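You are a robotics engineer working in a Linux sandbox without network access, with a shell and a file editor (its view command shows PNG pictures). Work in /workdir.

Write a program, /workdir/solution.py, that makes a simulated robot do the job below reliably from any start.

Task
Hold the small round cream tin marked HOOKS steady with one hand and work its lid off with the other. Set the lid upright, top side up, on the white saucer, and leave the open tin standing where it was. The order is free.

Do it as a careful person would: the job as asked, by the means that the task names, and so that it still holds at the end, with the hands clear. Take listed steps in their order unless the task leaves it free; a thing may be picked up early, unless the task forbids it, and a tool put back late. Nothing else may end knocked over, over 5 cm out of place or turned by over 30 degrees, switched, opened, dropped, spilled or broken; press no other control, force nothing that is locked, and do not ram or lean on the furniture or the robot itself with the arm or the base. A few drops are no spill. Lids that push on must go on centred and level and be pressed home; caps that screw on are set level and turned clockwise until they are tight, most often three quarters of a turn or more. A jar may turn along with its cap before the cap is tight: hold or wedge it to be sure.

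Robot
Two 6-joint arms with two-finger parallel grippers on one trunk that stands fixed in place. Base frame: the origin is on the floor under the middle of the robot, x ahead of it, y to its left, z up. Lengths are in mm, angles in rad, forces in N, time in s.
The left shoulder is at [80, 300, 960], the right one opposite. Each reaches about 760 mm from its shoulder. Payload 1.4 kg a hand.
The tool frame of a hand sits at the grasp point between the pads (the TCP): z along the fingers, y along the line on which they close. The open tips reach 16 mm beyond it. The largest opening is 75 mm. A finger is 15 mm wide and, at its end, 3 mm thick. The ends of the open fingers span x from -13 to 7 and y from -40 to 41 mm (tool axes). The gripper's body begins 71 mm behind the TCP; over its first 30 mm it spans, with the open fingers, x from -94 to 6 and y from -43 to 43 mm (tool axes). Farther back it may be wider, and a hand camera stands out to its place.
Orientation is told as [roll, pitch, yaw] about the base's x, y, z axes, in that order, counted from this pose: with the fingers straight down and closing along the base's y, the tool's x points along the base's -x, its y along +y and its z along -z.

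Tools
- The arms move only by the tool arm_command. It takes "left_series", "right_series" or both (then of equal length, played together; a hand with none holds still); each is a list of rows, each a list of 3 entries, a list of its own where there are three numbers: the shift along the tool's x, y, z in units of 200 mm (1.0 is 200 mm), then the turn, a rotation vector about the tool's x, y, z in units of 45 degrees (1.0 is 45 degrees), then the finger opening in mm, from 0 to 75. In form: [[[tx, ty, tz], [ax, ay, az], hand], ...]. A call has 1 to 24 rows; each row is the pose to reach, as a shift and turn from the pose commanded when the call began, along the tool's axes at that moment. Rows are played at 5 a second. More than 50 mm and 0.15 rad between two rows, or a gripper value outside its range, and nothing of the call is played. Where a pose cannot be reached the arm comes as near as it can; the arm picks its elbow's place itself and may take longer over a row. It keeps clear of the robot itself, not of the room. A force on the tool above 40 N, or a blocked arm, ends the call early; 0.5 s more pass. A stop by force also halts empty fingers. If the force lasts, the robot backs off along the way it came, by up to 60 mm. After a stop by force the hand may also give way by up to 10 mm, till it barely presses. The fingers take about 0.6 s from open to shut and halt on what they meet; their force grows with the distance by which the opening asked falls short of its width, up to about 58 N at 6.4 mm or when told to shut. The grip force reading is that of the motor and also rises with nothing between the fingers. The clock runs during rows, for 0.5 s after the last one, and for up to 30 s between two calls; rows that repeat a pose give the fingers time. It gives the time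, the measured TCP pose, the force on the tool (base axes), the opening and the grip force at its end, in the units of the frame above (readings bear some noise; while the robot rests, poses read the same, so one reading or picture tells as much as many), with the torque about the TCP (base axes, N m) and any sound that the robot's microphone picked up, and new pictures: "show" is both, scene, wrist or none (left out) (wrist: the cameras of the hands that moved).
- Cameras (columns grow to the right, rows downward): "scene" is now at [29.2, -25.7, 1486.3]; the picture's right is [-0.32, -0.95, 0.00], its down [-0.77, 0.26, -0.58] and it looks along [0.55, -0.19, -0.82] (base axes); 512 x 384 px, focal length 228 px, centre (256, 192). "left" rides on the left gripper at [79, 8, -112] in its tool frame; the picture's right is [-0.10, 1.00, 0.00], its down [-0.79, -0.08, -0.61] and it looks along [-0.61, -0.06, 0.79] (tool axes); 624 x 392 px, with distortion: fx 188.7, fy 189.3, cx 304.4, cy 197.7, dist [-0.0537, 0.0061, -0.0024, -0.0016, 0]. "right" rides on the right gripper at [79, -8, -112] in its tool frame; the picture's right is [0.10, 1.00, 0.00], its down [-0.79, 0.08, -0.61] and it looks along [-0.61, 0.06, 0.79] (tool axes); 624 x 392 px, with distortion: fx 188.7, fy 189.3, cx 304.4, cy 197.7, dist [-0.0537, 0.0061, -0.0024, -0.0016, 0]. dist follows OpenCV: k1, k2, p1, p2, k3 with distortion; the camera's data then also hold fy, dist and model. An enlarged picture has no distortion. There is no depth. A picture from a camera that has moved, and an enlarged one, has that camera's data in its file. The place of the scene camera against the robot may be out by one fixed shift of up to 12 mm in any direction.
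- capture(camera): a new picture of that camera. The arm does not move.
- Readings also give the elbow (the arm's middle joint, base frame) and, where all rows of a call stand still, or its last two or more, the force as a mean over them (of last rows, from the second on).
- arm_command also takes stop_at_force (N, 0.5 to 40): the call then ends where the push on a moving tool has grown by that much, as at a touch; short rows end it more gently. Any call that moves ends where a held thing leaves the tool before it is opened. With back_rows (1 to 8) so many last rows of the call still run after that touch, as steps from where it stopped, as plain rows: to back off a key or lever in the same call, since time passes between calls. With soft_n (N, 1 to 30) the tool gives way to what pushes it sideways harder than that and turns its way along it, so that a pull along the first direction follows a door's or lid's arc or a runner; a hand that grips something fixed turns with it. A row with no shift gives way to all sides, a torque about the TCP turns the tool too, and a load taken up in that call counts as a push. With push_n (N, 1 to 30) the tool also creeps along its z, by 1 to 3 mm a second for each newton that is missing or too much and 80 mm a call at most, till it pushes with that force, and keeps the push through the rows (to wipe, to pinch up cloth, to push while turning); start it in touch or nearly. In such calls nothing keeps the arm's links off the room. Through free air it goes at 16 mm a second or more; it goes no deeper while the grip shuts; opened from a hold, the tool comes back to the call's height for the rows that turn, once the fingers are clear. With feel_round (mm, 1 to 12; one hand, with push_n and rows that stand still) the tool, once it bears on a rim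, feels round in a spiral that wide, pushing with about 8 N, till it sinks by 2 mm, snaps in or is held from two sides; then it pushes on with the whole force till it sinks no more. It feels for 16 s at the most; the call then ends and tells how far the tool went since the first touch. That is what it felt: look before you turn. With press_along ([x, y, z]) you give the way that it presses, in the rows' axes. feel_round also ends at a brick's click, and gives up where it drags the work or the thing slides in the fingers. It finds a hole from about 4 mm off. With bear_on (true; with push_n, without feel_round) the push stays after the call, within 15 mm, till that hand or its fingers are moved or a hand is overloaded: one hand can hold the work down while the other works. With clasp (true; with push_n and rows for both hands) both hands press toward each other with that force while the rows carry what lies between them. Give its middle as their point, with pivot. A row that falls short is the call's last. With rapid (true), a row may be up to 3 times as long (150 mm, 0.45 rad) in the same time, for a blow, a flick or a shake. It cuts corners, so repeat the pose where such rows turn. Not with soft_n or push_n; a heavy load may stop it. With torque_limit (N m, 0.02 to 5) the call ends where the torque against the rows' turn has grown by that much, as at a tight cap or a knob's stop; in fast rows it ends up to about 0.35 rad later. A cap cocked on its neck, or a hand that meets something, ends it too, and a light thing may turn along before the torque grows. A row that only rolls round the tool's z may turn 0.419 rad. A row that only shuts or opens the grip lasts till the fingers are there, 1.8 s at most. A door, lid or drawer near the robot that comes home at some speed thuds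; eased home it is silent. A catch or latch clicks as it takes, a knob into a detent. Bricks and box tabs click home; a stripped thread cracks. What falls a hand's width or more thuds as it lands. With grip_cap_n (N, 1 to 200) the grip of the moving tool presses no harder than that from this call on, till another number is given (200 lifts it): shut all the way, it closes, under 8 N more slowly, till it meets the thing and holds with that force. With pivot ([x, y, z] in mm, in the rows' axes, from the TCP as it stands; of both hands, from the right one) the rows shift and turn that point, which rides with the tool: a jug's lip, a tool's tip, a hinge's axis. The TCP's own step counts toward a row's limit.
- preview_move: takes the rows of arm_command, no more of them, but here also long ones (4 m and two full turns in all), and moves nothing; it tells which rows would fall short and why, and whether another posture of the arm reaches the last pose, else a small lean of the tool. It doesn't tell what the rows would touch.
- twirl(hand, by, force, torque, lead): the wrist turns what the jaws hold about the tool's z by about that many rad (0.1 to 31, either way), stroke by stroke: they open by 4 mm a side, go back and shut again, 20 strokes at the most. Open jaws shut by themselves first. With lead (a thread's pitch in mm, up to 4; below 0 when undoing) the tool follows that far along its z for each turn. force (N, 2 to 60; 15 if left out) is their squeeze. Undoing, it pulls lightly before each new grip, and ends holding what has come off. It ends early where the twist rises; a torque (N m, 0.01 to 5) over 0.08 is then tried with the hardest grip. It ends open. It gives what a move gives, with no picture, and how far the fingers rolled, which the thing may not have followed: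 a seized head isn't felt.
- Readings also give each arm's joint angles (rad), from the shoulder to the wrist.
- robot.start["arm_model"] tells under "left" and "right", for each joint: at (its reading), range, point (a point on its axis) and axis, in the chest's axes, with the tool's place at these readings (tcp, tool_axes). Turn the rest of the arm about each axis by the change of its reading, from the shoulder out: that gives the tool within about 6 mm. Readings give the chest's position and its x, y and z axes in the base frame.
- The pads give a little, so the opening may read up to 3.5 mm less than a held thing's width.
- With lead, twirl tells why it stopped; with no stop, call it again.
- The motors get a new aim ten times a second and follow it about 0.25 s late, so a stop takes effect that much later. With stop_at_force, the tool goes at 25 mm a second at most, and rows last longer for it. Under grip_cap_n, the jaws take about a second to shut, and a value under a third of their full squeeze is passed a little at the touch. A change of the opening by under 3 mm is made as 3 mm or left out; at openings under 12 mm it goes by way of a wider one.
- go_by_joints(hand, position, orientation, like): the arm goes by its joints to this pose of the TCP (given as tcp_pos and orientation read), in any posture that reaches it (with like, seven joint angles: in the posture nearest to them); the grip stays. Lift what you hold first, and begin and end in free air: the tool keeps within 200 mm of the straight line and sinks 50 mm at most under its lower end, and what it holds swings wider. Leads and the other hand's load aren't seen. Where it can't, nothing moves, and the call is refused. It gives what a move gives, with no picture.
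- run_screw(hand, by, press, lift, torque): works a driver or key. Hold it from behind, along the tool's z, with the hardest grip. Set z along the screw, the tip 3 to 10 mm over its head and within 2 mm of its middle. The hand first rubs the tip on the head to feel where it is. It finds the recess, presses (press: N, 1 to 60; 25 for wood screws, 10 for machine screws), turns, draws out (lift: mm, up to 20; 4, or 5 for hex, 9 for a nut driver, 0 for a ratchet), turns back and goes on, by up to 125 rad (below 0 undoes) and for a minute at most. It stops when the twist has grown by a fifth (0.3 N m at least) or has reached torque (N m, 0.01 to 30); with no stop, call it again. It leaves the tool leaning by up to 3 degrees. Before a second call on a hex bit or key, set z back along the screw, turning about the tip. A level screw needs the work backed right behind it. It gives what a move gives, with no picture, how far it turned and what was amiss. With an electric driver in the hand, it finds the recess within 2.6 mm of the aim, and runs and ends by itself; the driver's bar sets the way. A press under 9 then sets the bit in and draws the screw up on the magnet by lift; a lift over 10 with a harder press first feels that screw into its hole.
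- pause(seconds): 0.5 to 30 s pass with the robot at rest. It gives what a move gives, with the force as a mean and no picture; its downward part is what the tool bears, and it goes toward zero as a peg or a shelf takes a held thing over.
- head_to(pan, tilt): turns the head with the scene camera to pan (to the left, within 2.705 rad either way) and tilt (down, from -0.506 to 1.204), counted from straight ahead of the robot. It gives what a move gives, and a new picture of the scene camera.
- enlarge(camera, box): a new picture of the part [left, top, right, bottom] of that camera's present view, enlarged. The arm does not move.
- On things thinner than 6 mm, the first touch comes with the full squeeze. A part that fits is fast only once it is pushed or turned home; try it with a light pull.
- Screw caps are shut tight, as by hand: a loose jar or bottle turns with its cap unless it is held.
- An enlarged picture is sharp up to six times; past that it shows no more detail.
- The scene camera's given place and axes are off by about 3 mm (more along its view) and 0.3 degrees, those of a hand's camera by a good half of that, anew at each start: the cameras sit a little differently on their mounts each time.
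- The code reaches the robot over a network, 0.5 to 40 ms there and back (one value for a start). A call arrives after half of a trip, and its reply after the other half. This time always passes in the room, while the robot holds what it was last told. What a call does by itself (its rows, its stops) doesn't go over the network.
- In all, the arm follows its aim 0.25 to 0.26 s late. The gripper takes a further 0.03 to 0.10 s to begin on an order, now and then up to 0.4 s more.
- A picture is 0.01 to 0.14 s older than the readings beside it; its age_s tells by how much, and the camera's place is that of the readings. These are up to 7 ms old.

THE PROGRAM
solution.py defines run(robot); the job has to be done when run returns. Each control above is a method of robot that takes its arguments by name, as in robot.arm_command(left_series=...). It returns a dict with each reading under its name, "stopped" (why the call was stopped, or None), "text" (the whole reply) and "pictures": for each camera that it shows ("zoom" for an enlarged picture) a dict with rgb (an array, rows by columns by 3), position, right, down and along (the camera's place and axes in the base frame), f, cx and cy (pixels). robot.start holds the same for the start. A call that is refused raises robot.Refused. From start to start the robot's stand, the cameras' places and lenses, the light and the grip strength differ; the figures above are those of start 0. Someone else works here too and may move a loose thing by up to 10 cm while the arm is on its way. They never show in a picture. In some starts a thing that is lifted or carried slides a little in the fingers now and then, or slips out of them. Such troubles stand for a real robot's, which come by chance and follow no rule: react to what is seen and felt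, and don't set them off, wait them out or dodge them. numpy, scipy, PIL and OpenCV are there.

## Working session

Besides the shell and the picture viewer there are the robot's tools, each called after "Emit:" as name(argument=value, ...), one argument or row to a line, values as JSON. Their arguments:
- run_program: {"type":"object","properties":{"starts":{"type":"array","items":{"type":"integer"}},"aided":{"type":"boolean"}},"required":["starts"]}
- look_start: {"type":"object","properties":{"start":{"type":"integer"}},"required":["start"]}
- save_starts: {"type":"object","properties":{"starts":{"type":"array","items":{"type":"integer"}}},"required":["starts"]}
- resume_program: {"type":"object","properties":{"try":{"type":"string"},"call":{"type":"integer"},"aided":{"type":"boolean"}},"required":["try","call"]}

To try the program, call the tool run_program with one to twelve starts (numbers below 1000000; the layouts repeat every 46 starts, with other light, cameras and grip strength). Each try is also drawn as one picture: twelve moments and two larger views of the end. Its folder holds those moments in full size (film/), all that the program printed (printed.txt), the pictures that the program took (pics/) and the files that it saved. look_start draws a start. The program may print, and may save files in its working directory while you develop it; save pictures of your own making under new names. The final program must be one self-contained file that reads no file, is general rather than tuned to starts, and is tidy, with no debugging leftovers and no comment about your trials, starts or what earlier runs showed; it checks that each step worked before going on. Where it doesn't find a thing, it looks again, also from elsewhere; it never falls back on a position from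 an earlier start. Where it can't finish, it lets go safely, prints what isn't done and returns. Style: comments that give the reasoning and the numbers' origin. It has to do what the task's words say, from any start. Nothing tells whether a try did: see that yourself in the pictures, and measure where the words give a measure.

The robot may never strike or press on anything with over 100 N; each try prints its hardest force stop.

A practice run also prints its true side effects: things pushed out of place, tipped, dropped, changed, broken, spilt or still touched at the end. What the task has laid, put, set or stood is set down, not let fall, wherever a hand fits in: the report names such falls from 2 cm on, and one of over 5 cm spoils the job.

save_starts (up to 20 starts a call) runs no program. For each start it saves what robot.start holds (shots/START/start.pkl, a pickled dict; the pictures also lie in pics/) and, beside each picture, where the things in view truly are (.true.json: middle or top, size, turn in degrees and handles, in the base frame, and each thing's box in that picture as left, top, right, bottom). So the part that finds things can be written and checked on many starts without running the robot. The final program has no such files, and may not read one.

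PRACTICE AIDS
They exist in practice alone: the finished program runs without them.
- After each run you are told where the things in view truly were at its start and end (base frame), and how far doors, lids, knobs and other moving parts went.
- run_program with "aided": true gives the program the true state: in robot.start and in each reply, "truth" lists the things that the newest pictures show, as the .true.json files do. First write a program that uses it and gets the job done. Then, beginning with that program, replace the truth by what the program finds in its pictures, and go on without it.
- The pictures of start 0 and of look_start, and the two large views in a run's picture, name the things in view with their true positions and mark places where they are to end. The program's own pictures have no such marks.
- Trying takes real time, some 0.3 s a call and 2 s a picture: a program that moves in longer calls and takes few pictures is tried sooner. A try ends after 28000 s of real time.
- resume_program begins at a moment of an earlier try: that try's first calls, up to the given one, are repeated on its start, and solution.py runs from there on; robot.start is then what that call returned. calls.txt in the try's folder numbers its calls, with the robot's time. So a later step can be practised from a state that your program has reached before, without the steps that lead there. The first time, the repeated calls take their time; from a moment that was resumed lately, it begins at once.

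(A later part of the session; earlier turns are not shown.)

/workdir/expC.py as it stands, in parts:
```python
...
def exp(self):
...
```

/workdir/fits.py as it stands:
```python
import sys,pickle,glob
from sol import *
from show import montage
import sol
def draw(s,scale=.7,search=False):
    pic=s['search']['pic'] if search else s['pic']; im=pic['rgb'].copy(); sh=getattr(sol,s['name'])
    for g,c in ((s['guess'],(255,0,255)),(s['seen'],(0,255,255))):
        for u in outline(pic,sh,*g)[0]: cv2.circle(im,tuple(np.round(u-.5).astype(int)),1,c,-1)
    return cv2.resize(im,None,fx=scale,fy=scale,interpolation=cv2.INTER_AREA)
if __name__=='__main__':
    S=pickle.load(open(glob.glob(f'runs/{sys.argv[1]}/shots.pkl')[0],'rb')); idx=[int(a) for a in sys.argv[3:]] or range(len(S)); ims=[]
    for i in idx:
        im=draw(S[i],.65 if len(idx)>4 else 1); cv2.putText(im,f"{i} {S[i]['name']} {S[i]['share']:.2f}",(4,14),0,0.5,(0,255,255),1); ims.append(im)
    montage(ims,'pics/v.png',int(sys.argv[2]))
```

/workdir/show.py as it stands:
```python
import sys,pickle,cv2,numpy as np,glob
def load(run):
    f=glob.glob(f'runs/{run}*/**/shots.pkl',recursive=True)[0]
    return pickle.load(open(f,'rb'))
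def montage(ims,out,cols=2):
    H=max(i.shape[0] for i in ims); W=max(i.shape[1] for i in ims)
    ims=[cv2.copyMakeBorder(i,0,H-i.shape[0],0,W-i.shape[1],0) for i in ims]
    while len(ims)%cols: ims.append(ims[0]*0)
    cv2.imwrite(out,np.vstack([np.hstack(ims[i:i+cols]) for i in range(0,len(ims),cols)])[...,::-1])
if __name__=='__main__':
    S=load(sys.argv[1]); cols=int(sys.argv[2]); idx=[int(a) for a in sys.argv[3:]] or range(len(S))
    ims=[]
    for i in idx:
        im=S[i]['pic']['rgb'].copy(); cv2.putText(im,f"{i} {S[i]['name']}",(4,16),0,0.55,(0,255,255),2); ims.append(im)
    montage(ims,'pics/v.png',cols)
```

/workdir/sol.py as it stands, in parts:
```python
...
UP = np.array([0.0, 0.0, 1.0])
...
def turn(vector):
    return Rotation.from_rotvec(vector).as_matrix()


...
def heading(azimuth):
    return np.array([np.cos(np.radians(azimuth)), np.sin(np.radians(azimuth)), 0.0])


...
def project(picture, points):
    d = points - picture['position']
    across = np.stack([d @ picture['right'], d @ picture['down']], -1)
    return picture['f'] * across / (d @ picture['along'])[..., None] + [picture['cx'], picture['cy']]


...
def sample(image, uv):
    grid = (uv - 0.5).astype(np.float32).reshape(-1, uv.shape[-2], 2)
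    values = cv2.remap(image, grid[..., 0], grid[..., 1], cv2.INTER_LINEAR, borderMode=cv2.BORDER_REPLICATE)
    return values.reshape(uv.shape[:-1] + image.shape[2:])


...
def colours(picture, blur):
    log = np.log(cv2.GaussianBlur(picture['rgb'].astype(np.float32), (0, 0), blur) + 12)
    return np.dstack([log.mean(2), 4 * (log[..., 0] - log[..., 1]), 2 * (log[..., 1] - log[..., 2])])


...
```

```bash
cd /workdir && for d in runs/022_*; do echo $d; grep -h 'RES\|calib' $d/log.txt | cut -c1-220; done
```

```text
runs/022_start1
calib right [-0.4 -0.4 -1.3]
RES ph  1.8 18.7/-2.8/49m1 17.5/-2.3/49m2 15.0/-1.3/48m3 11.6/-0.8/48m5 9.3/-0.3/49m6 [(73.6, 15.8), (73.6, 54.6)] s=9.4 dyaw 4 0
RES ph  6.8 18.0/-0.7/45m0 13.7/0.4/50m0 10.7/-0.5/49m0 9.6/-0.1/49m1 9.4/-0.2/49m5 [(73.6, 19.2), (73.2, 52.2)] s=9.6 dyaw -1 0
RES ph 14.8 18.0/1.7/44m0 14.6/1.0/49m1 13.3/0.5/48m2 11.5/-0.2/49m4 11.6/-0.2/50m8 [(70.0, 0.1)] s=23.9 dyaw -3 8
RES ph 10.8 17.5/0.8/46m0 15.3/-0.1/49m0 10.5/-0.1/51m0 10.2/-0.5/51m2 10.2/-0.4/50m5 [(73.4, 13.4), (72.8, 53.1)] s=10.9 dyaw 0 1
RES ph 14.8 17.9/-0.5/45m0 12.8/-0.3/51m0 11.8/-0.5/50m1 11.6/-0.3/50m4 12.0/-0.2/50m6 [(71.0, 0.0)] s=18.6 dyaw -1 0
RES setback a move ended early (stopped in row 5 (right hand): the held thing left the tool; the commanded pose is now the measured one)
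RES ph 10.3 18.8/2.1/48m1 16.6/1.4/49m2 13.1/0.3/47m2 10.1/-0.0/48m3 9.3/-0.4/48m3 [(73.2, 17.2), (73.0, 53.8)] s=9.8 dyaw -3 1
runs/022_start2
calib right [ 0.7  0.7 -1.2]
RES ph  9.1 17.1/0.2/47m0 13.7/-0.4/49m0 11.8/-0.5/49m2 12.4/-0.4/49m4 11.8/-0.5/49m8 [(71.1, 0.1)] s=28.6 dyaw 1 -2
RES ph 16.1 18.2/0.6/47m0 13.5/0.2/51m0 11.4/-0.4/51m1 11.3/-0.4/51m3 11.1/-0.2/51m6 [(73.7, 23.4), (73.3, 55.8)] s=10.9 dyaw -1 0
RES ph 22.1 17.3/-0.8/45m0 13.8/-1.0/50m0 10.7/-0.7/50m0 9.8/-0.6/49m1 9.2/-0.8/49m3 [(73.7, 23.9), (71.7, 57.3)] s=11.1 dyaw -1 -3
RES ph  8.6 18.7/0.6/42m0 15.4/0.4/50m1 12.3/0.1/51m4 11.3/-0.3/50m5 10.7/-0.1/50m7 [(73.7, 31.1), (73.5, 56.8)] s=10.2 dyaw -3 0
RES setback the right camera does not see the tin where it should be
RES setback a move ended early (stopped in row 1 (right hand): the held thing left the tool; the commanded pose is now the measured one)
    L('RES setback',e); rig.opening[h]=OPEN; rig.move({h:rig.aim[h]},hold=4); thing=self.expect(h,CLOSED_TIN,thing,(28,28,6))
runs/022_start4
calib right [ 4.4  0.1 -0.9]
RES ph 22.4 20.4/-2.7/48m1 17.2/-1.9/48m2 14.2/-1.1/48m3 12.4/-0.4/48m5 10.9/-0.2/48m8 [(73.7, 15.4), (73.0, 56.0)] s=10.0 dyaw 6 0
RES ph  1.9 18.1/-0.6/45m0 14.8/-0.3/49m0 12.1/0.1/50m1 10.0/0.3/49m2 9.4/0.7/49m4 [(73.7, 17.3), (73.3, 58.1)] s=8.8 dyaw 2 0
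RES ph  3.9 18.4/0.3/45m0 14.5/-0.1/50m0 11.7/-0.0/49m1 9.5/0.5/49m2 8.9/0.6/49m4 [(73.7, 17.5), (73.3, 57.9)] s=8.7 dyaw 2 0
RES ph  7.9 18.6/-0.8/45m0 13.0/-0.3/52m0 12.5/0.2/47m0 10.0/0.6/49m1 9.8/0.2/49m4 [(73.3, 13.8), (72.6, 55.9)] s=10.2 dyaw 0 0
RES setback a move ended early (stopped in row 5 (right hand): the held thing left the tool; the commanded pose is now the measured one)
RES ph 14.9 17.4/0.8/47m0 13.2/1.0/52m0 11.5/0.6/50m1 12.0/0.9/50m4 11.7/0.9/49m7 [(71.1, 0.0)] s=23.2 dyaw 0 12
RES ph  8.9 19.3/-0.1/43m0 13.1/0.9/49m0 12.1/0.5/51m0 10.9/0.7/51m3 10.8/0.3/51m7 [(73.3, 12.8), (71.8, 35.9)] s=13.0 dyaw -2 0
runs/022_start7
calib right [ 1.2  1.1 -0.1]
RES ph  1.0 19.0/-2.5/49m1 15.9/-1.8/47m1 14.2/-1.2/48m3 11.0/-0.6/49m5 9.6/0.0/50m6 [(74.0, 14.7), (73.6, 44.9)] s=9.4 dyaw 4 0
RES ph  4.0 17.9/0.6/48m0 13.5/-0.5/49m0 10.9/-0.3/50m0 10.0/-0.1/49m1 9.7/0.1/49m4 [(72.8, 11.1), (72.4, 49.5)] s=11.4 dyaw 1 1
RES ph  9.0 16.3/1.3/49m1 14.8/0.4/50m1 11.9/-0.2/50m2 10.7/0.0/50m4 10.4/0.3/50m5 [(72.8, 8.5), (72.0, 44.1)] s=12.7 dyaw -1 3
RES ph 10.0 15.9/-0.3/48m0 13.1/-0.0/50m0 12.1/0.0/51m1 11.7/0.0/51m2 11.5/-0.0/51m9 [(73.6, 12.3), (72.0, 34.5)] s=13.9 dyaw 0 4
RES ph 10.0 16.2/-0.4/49m0 14.1/-0.0/48m0 11.5/-0.1/49m1 11.2/0.0/49m4 11.1/-0.1/49m6 [(71.6, 3.5)] s=14.6 dyaw 1 6
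RES ph 11.0 17.5/1.7/50m0 16.6/1.4/47m1 13.4/0.1/49m3 12.2/-0.4/49m4 11.8/-0.2/48m7 [(72.0, 6.1), (71.2, 39.6)] s=14.5 dyaw -3 5
RES ph 14.0 17.8/2.3/46m1 16.1/1.3/49m2 13.2/0.7/50m4 12.4/-0.1/50m4 12.4/0.1/50m7 [(71.2, 0.0)] s=28.4 dyaw -4 2
```

```bash
cd /workdir; f(){ cut -c1-235 runs/$1/log.txt | sed 's/ saucer\[.*//; s/in lid\(\[[^]]*\]\)y[-0-9]*t\([0-9]*\)/L\1t\2/; s/rot=\[[^]]*\] //g; s/\[.stopped.*//' | grep -v '^  File\|^      \|^    [a-ln-z~]\|xx '; }; f 021_start5 | awk '/^MOVE_LID/{n++} n>=2' | grep -v 'scene\|PARK\|jump\|RELEASE' | head -60 | cut -c1-170; echo; f 022_start2 | tail -22 | head -14 | cut -c1-170
```

```text
MOVE_LID 154 137.5 []
TAKE 154 137.5 [(14, 40)]
  look 157 right #28 LID [ 617.5 -142.3  867.8] ax[-2.7  9.2] q=0.71 sc=0.47  | tin[551.  20. 886.]y-78t0 L[ 616. -147.  874.]t12
  go 158 143.9 n=1 err=[ 0.3  0.1 -6.4] [-0.9  0.3 -0. ] r p=[ 538.  -154.9  918. ] p-aim=[-0.3 -0.1  6.4] F=[ 0.6 -0.8  1.6] w=75.0 g=0.0
  look 159 right #29 LID [ 618.8 -143.   864.7] ax[-2.4  9.2] q=0.68 sc=0.68  | tin[551.  20. 886.]y-78t0 L[ 616. -147.  874.]t12
  go 161 146.1 n=2 err=[-1.6  0.4 -1. ] [-0.1  0.2  0.3] r p=[ 576.5 -151.5  883.4] p-aim=[-2.4  0.1  1.9] F=[-5.4 -0.2  0.3] w=75.0 g=0.0
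  look 162 right #30 LID [ 622.9 -148.2  865.3] ax[-2.3  9.3] q=0.72 sc=0.69  | tin[551.  20. 886.]y-78t0 L[ 616. -147.  874.]t12
  go 164 148.2 n=2 err=[-0.  -0.4 -0.3] [-0.1 -0.1 -0.1] r p=[ 598.5 -151.1  882.3] p-aim=[-0.9  1.4  4.8] F=[-5.4 -1.4  1.2] w=75.0 g=0.1
  jaws 165 r p=[ 599.7 -151.   882.6] p-aim=[0.3 1.5 5.1] F=[-0.6 -0.1  0.8] w=73.8 g=22.3
  jaws 166 r p=[ 599.7 -150.9  882.5] p-aim=[0.3 1.6 5. ] F=[-1.9 -0.8  0.3] w=73.2 g=55.2
  SQ right LID True 73.2
  look 167 right #31 LID [ 627.  -146.5  866.4] ax[-2.  9.] q=0.82 sc=0.63  | tin[551.  20. 886.]y-78t0 L[ 622. -144.  874.]t12
  held right s=12.1 side=0.2 h=9.7 th=40.1 roll=-0.3 w=73.2
LIFT 167 151.5 []
  go 169 154.1 n=2 err=[ 0.4 -0.3 -0.7] [-0.1  0.1 -0.1] r p=[ 599.3 -150.6  908.2] p-aim=[ -3.8   0.3 -11.3] F=[ 2.1  0.  -2.5] w=73.2 g=55.0
LAY_LID 169 154.1 []
  go 171 156.6 n=2 err=[-0.5 -0.   0.5] [-0.1  0.4  0. ] r p=[ 568.4 -260.1  921.9] p-aim=[-1.2  1.5 -6.9] F=[ 5.1  1.4 -2.4] w=73.2 g=55.0
  look 173 right #32 SAUCER [ 729.4 -375.5  862. ] ax[-2.   8.8] q=0.67 sc=0.47  | tin[551.  20. 886.]y-78t0 L[ 592. -257.  914.]t11
  go 174 160.8 n=1 err=[ 0.4 -2.5 -4.2] [-0.   0.3 -0.4] r p=[ 701.  -367.6  918.7] p-aim=[-0.4  2.5  4.2] F=[ 4.3 -0.1  0.7] w=73.2 g=54.4
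  look 175 right #33 SAUCER [ 712.2 -388.4  871.9] ax[-2.   8.8] q=0.00 sc=0.41 NONE | tin[551.  20. 886.]y-78t0 L[ 724. -366.  909.]t11
LET_GO 175 160.8 []
LOWER 175 160.8 []
    mv 176 r p=[ 701.3 -368.1  917.5] p-aim=[-0.1  2.   7. ] F=[ 0.6 -0.1  1.3] w=73.2 g=54.6
    mv 177 r p=[ 699.6 -368.3  911.2] p-aim=[-1.5  1.4  4.7] F=[0.1 0.4 1.9] w=73.2 g=55.6
    mv 178 r p=[ 700.7 -368.1  909.5] p-aim=[-1.5  1.   7. ] F=[-7.8  0.6 -0.1] w=73.2 g=55.2
    mv 179 r p=[ 701.7 -367.7  905.6] p-aim=[-0.8  1.   7.1] F=[ 5.  -0.3  2.4] w=73.2 g=54.9
    mv 180 r p=[ 702.  -367.6  902.9] p-aim=[0.1 1.  8.4] F=[-0.2 -1.   1.6] w=73.2 g=55.0
    mv 181 r p=[ 700.9 -368.2  897.3] p-aim=[-0.2  0.4  6.8] F=[ 6.8 -0.1  1.1] w=73.2 g=54.2
    mv 182 r p=[ 701.7 -367.5  895.2] p-aim=[0.5 0.7 8.7] F=[-0.7  0.6  1.8] w=73.2 g=55.1
    mv 183 r p=[ 701.5 -367.8  891.2] p-aim=[0.9 0.4 8.7] F=[ 0.2 -0.8  1.5] w=73.2 g=54.8
    mv 184 r p=[ 700.4 -367.5  886.1] p-aim=[0.2 0.6 7.6] F=[-0.1 -0.5  1.4] w=73.2 g=55.1
    mv 185 r p=[ 701.3 -367.5  883.4] p-aim=[0.6 0.7 8.9] F=[-3.4  0.3  1.4] w=73.2 g=54.4
    mv 186 r p=[ 702.7 -367.5  883. ] p-aim=[ 2.2  0.7 12.5] F=[0.9 0.9 1.9] w=73.2 g=54.6
    mv 187 r p=[ 705.1 -366.7  882.4] p-aim=[ 6.   1.6 15.9] F=[-4.   0.6  2.7] w=73.2 g=54.8
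    mv 188 r p=[ 704.5 -368.4  881.8] p-aim=[ 8.7  0.6 19.3] F=[-10.4   1.    0.3] w=73.2 g=54.8
    mv 189 r p=[ 704.5 -367.9  881.8] p-aim=[11.5  0.5 23.3] F=[0.  0.5 3.2] w=73.2 g=54.8
    mv 190 r p=[ 705.  -368.7  881.6] p-aim=[14.8 -0.5 27.1] F=[-3.5  0.6  3.1] w=73.2 g=54.5
    mv 191 r p=[ 705.2 -368.2  882.3] p-aim=[18.2 -0.9 31.8] F=[10.  -0.6  3.2] w=73.2 g=54.6
    mv 192 r p=[ 705.  -367.4  881.7] p-aim=[21.3 -0.6 35.2] F=[ 3.9 -0.7  3.2] w=73.2 g=54.2
  jaws 194 r p=[ 705.8 -367.3  883.2] p-aim=[0.8 0.1 1.5] F=[-2.1  0.1 -0.3] w=75.0 g=0.1
MOVE_LID 205 183.2 []
TAKE 205 183.2 [(-6, 40)]
  look 208 right #37 LID [ 732.  -365.7  861.4] ax[-0.  -2.4] q=0.82 sc=0.73  | tin[551.  20. 886.]y-78t0 L[ 729. -367.  866.]t0
  go 209 189.1 n=1 err=[-0.1 -0.2 -5.4] [ 0.4  0.4 -0. ] r p=[ 653.1 -358.6  912. ] p-aim=[0.1 0.2 5.4] F=[-8.8  0.7  0.1] w=75.0 g=0.1
  look 210 right #38 LID [ 731.6 -366.2  858.3] ax[ 0.1 -2.3] q=0.79 sc=0.70  | tin[551.  20. 886.]y-78t0 L[ 729. -367.  866.]t0
  go 212 191.4 n=2 err=[ 0.1  0.4 -1. ] [ 0.3  0.1 -0. ] r p=[ 687.4 -362.4  877.5] p-aim=[ 0.  -1.2  6.7] F=[-5.5  0.6  0.8] w=75.0 g=0.1
  look 213 right #39 LID [ 731.2 -370.7  861.1] ax[-0.1 -2.4] q=0.84 sc=0.62  | tin[551.  20. 886.]y-78t0 L[ 729. -367.  866.]t0
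  go 215 193.8 n=2 err=[-0.3 -0.2 -0.4] [ 0.  -0.  -0.1] r p=[ 707.2 -368.5  878.5] p-aim=[0.9 1.9 6.8] F=[-14.4   1.4  -1.2] w=75.0 g=0.1
  jaws 216 r p=[ 707.2 -368.8  878.7] p-aim=[0.9 1.6 7. ] F=[-1.7 -0.3  1.1] w=73.5 g=20.5
  jaws 217 r p=[ 707.2 -368.6  878.7] p-aim=[0.9 1.8 7. ] F=[0.1 0.6 1.5] w=73.0 g=53.6
  SQ right LID True 73.0
  look 218 right #40 LID [ 733.9 -370.8  862. ] ax[-0.3 -2.3] q=0.88 sc=0.69  | tin[551.  20. 886.]y-78t0 L[ 732. -365.  867.]t0
  held right s=11.3 side=0.0 h=10.2 th=40.2 roll=0.1 w=73.0
LIFT 218 196.8 []
  go 220 199.7 n=2 err=[-1.1  0.   0.4] [-0.1  0.  -0. ] r p=[ 708.3 -368.6  903.3] p-aim=[-0.8  0.2 -9.2] F=[15.  -0.9  0.1] w=73.0 g=53.9
LAY_LID 220 199.7 []
  go 221 202.0 n=1 err=[0.6 1.2 6.7] [-0.  -1.2  0. ] r p=[ 568.6 -264.3  911.4] p-aim=[-0.6 -1.2 -6.7] F=[6.4 0.1 0. ] w=73.0 g=53.7
  look 223 right #41 SAUCER [ 723.4 -244.6  879.3] ax[ 0.2 -2.6] q=0.94 sc=0.56  | tin[551.  20. 886.]y-78t0 L[ 593. -262.  900.]t1
  go 224 205.1 n=1 err=[ 0.9  1.9 -4.1] [0.2 0.3 0.1] r p=[ 695.8 -249.6  938.2] p-aim=[-0.9 -1.9  4.1] F=[-12.2  -1.2  -2. ] w=73.0 g=53.3
  look 225 right #42 SAUCER [ 729.8 -234.4  882.1] ax[ 0.2 -2.6] q=0.00 sc=0.44 NONE | tin[551.  20. 886.]y-78t0 L[ 721. -246.  927.]t0

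  look 118 right #42 CLOSED_TIN [670.5 -51.5 865.9] ax[ 0.1 -3.5] q=0.73 sc=0.48  | tin[671. -58. 886.]y-111t0 L[671. -58. 908.]t0
  go 120 82.9 n=2 err=[ 0.8  0.3 -2.6] [0.  0.1 0.3] r p=[632.  -77.  920.8] p-aim=[-0.5  2.6 -7.9] F=[ 5.1  3.3 -0.3] w=75.0 g=0.0
  look 121 right #43 CLOSED_TIN [671.4 -53.8 866.8] ax[ 0.1 -3.4] q=0.88 sc=0.63  | tin[670. -57. 886.]y-111t0 L[670. -57. 908.]t0
  look 124 right #44 CLOSED_TIN [671.3 -51.  865.8] ax[ 0.2 -3.3] q=0.76 sc=0.61  | tin[672. -58. 886.]y-111t0 L[672. -58. 908.]t0
  look 126 right #45 CLOSED_TIN [673.4 -50.9 865.6] ax[ 0.3 -3.3] q=0.81 sc=0.64  | tin[674. -58. 886.]y-113t0 L[674. -58. 908.]t0
  look 128 right #46 CLOSED_TIN [675.8 -51.  865.4] ax[ 0.3 -3.3] q=0.91 sc=0.62  | tin[677. -58. 886.]y-115t0 L[677. -58. 908.]t0
  look 130 right #47 CLOSED_TIN [676.  -49.9 865.6] ax[ 0.4 -3.4] q=0.87 sc=0.65  | tin[677. -58. 886.]y-116t0 L[677. -58. 908.]t0
  look 132 right #48 CLOSED_TIN [677.3 -50.1 865.8] ax[ 0.3 -3.4] q=0.82 sc=0.65  | tin[679. -58. 886.]y-116t0 L[679. -58. 908.]t0
  jaws 133 r p=[654.1 -66.4 921.6] p-aim=[ 1.5 -1.3  5.8] F=[-0.1 -0.5  1.6] w=72.6 g=15.8
   !! 134 91.4 stopped in row 1 (right hand): the held thing left the tool; the commanded pose is now the measured one 
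RES setback a move ended early (stopped in row 1 (right hand): the held thing left the tool; the commanded pose is now the measured one)
  look 136 right #49 CLOSED_TIN [705.1 -69.1 864.2] ax[ 0.3 -3.4] q=0.00 sc=0.27 NONE | tin[741. -20. 886.]y156t0 L[741. -20. 908.]t0
Traceback (most recent call last):
<run_path>.Setback: a move ended early (stopped in row 1 (right hand): the held thing left the tool; the commanded pose is now the measured one)
```

```bash
cd /workdir && cat > t7.py <<'E'
import pickle
from fits import *
S=pickle.load(open('runs/021_start5/shots.pkl','rb')); S2=pickle.load(open('runs/021_start1/shots.pkl','rb'))
ims=[S2[4]['pic']['rgb'],S2[14]['pic']['rgb'],S2[13]['pic']['rgb'],S[39]['pic']['rgb'],draw(S[41],1,True),draw(S[20],1)]
montage(ims,'pics/v.png',2); print([i.shape for i in ims])
E
python3 t7.py
```

```text
[(388, 624, 3), (388, 624, 3), (388, 624, 3), (388, 624, 3), (388, 624, 3), (388, 624, 3)]
```

View /workdir/pics/v.png

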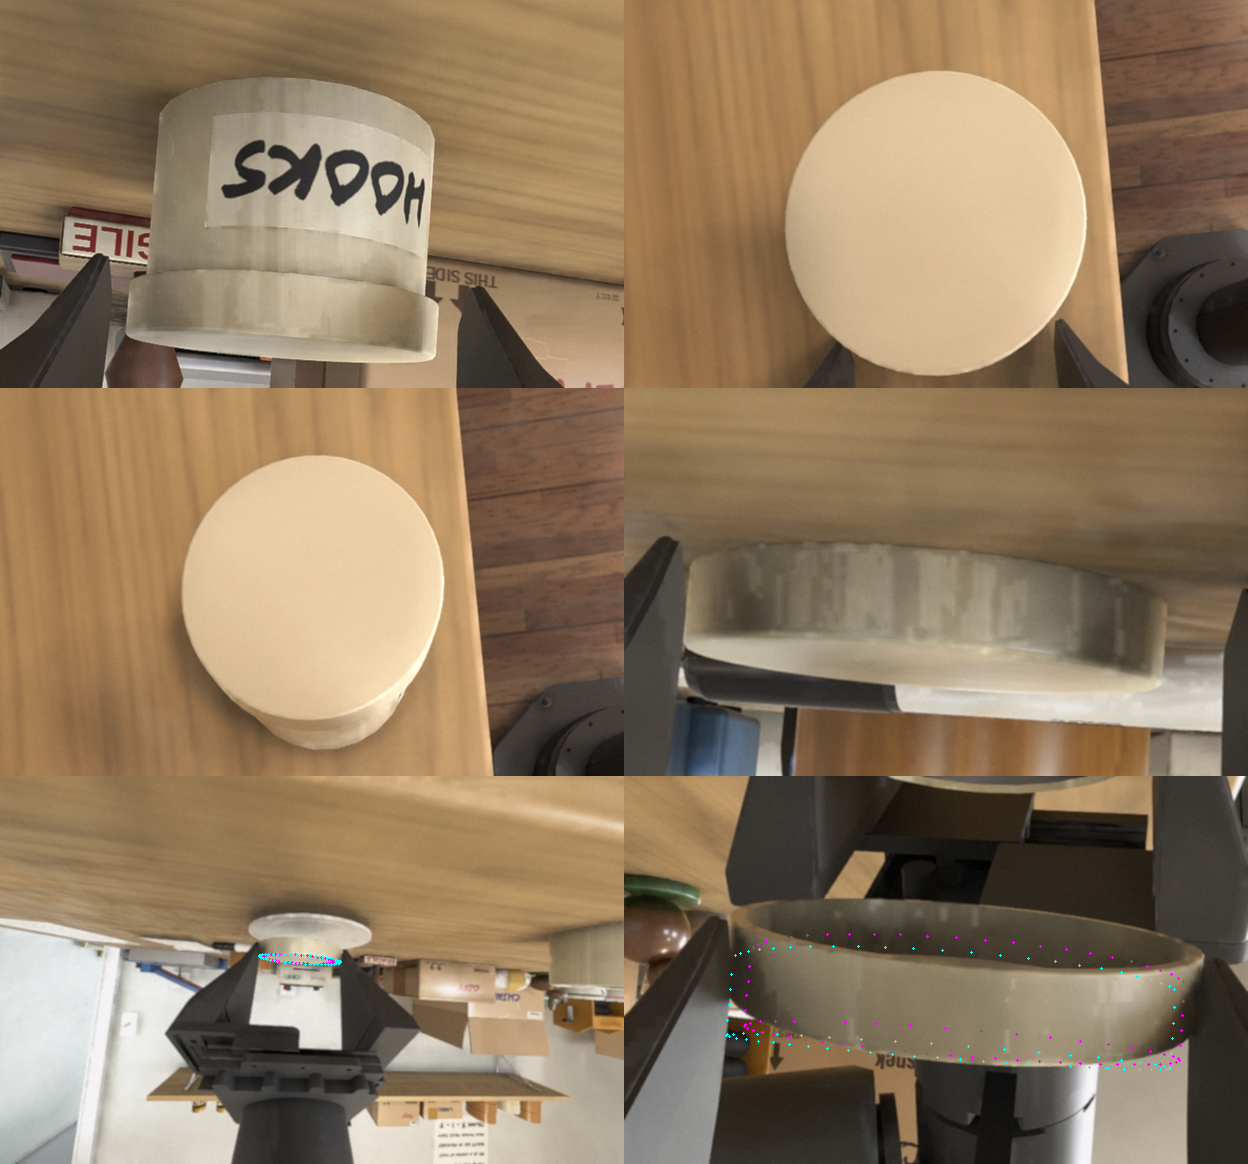

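```bash
cd /workdir && cat > facet.py <<'E'
import pickle,glob,sys
from sol import *
np.set_printoptions(precision=2,suppress=True,linewidth=200)
def facet(pic,foot,axis,N=16,span=62):
    to=pic['position']-foot; mid=np.degrees(np.arctan2(to[1],to[0]))
    ang=mid+np.linspace(-span,span,125); lean=turn(np.cross(UP,axis))
    out=np.array([heading(a) for a in ang])@lean.T
    radii=np.linspace(32,38.5,53)
    im=colours(pic,1.0); prof=sample(im,project(pic,foot+out[:,None]*radii[:,None]))
    prof=cv2.blur(prof,(1,3))
    sl=np.linalg.norm(np.gradient(prof,axis=1),axis=2)
    w=np.maximum(sl-0.6*sl.max(1,keepdims=True),0); r=(w@radii)/w.sum(1)
    t=np.radians(ang-mid); A=np.c_[np.vander(t,5),np.cos(N*np.radians(ang)),np.sin(N*np.radians(ang))]
    f=least_squares(lambda c:A@c-r,np.linalg.lstsq(A,r,rcond=None)[0],loss='cauchy',f_scale=.2)
    c=f.x[-2:]; return np.degrees(np.arctan2(c[1],c[0]))/N,np.hypot(*c),np.median(np.abs(f.fun)),r
if __name__=='__main__':
  for d in sorted(glob.glob('runs/'+sys.argv[1]+'*')):
    S=pickle.load(open(d+'/shots.pkl','rb')); o=[]
    for i,s in enumerate(S):
        pic=s['pic']
        if s['name']!='CLOSED_TIN' or pic['position'][2]>990 or s['share']==0: continue
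        t=[t for t in s['truth'] if t['name']=='tin'][0]
        if i<6 and d.endswith(('t1','t10')): print({N:round(facet(pic,*s['seen'],N)[1],2) for N in (12,14,16,18,20,24)})
        ph,amp,res,r=facet(pic,*s['seen']); o.append(((ph-t['yaw']+11.25)%22.5-11.25,amp,res))
    o=np.array(o); z=np.exp(1j*np.radians(o[:,0]*16)); m=np.angle(z.mean()); dev=np.degrees(np.angle(z*np.exp(-1j*m)))/16
    print(d[5:],len(o),'mean %.1f'%(np.degrees(m)/16),'dev',np.percentile(np.abs(dev),[50,90,100]),'amp',np.percentile(o[:,1],[0,50,100]),'res',np.percentile(o[:,2],[50,100]))
E
python3 facet.py 022; python3 facet.py 016
```

```text
{12: np.float64(0.02), 14: np.float64(0.05), 16: np.float64(0.05), 18: np.float64(0.03), 20: np.float64(0.04), 24: np.float64(0.11)}
{12: np.float64(0.01), 14: np.float64(0.02), 16: np.float64(0.01), 18: np.float64(0.01), 20: np.float64(0.02), 24: np.float64(0.13)}
{12: np.float64(0.01), 14: np.float64(0.03), 16: np.float64(0.0), 18: np.float64(0.01), 20: np.float64(0.02), 24: np.float64(0.11)}
{12: np.float64(0.01), 14: np.float64(0.03), 16: np.float64(0.01), 18: np.float64(0.0), 20: np.float64(0.02), 24: np.float64(0.12)}
022_start1 55 mean -3.7 dev [ 2.4   8.82 11.06] amp [0.   0.02 0.05] res [0.07 0.08]
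022_start2 46 mean 5.2 dev [ 4.3   9.9  11.06] amp [0.01 0.02 0.04] res [0.07 0.08]
022_start4 56 mean -2.6 dev [2.32 4.87 9.05] amp [0.   0.01 0.03] res [0.07 0.08]
022_start7 56 mean -4.9 dev [ 2.06  4.99 10.8 ] amp [0.   0.02 0.05] res [0.07 0.08]
{12: np.float64(0.02), 14: np.float64(0.02), 16: np.float64(0.02), 18: np.float64(0.02), 20: np.float64(0.04), 24: np.float64(0.11)}
{12: np.float64(0.01), 14: np.float64(0.01), 16: np.float64(0.01), 18: np.float64(0.01), 20: np.float64(0.03), 24: np.float64(0.12)}
{12: np.float64(0.0), 14: np.float64(0.01), 16: np.float64(0.01), 18: np.float64(0.01), 20: np.float64(0.02), 24: np.float64(0.11)}
{12: np.float64(0.0), 14: np.float64(0.01), 16: np.float64(0.01), 18: np.float64(0.01), 20: np.float64(0.03), 24: np.float64(0.12)}
016_start1 4 mean -1.4 dev [2.06 3.55 4.13] amp [0.01 0.01 0.02] res [0.07 0.08]
{12: np.float64(0.03), 14: np.float64(0.06), 16: np.float64(0.05), 18: np.float64(0.03), 20: np.float64(0.04), 24: np.float64(0.1)}
{12: np.float64(0.01), 14: np.float64(0.02), 16: np.float64(0.02), 18: np.float64(0.02), 20: np.float64(0.03), 24: np.float64(0.1)}
{12: np.float64(0.01), 14: np.float64(0.02), 16: np.float64(0.0), 18: np.float64(0.0), 20: np.float64(0.02), 24: np.float64(0.11)}
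{12: np.float64(0.0), 14: np.float64(0.0), 16: np.float64(0.02), 18: np.float64(0.02), 20: np.float64(0.04), 24: np.float64(0.12)}
016_start10 10 mean 9.2 dev [ 1.84  6.95 10.98] amp [0.   0.01 0.05] res [0.07 0.07]
016_start11 10 mean 6.4 dev [ 3.59  9.71 11.21] amp [0.   0.01 0.03] res [0.07 0.09]
016_start12 6 mean 9.8 dev [1.72 4.81 6.83] amp [0.01 0.02 0.05] res [0.07 0.07]
016_start2 7 mean 6.6 dev [2.06 8.06 9.72] amp [0.01 0.02 0.04] res [0.07 0.08]
016_start3 6 mean 4.3 dev [2.97 4.41 5.05] amp [0.02 0.03 0.06] res [0.07 0.08]
016_start4 5 mean -3.6 dev [1.54 3.77 5.21] amp [0.01 0.03 0.04] res [0.06 0.07]
016_start5 5 mean -7.9 dev [1.95 4.92 4.97] amp [0.01 0.02 0.02] res [0.07 0.07]
016_start6 12 mean 7.1 dev [ 1.82  4.31 11.03] amp [0.   0.02 0.06] res [0.07 0.09]
016_start7 4 mean 8.9 dev [ 4.57  9.05 10.18] amp [0.   0.01 0.02] res [0.07 0.08]
016_start8 10 mean 3.7 dev [2.16 5.63 7.9 ] amp [0.   0.01 0.04] res [0.07 0.08]
016_start9 6 mean 6.0 dev [2.9  5.95 8.08] amp [0.01 0.02 0.04] res [0.07 0.07]
```

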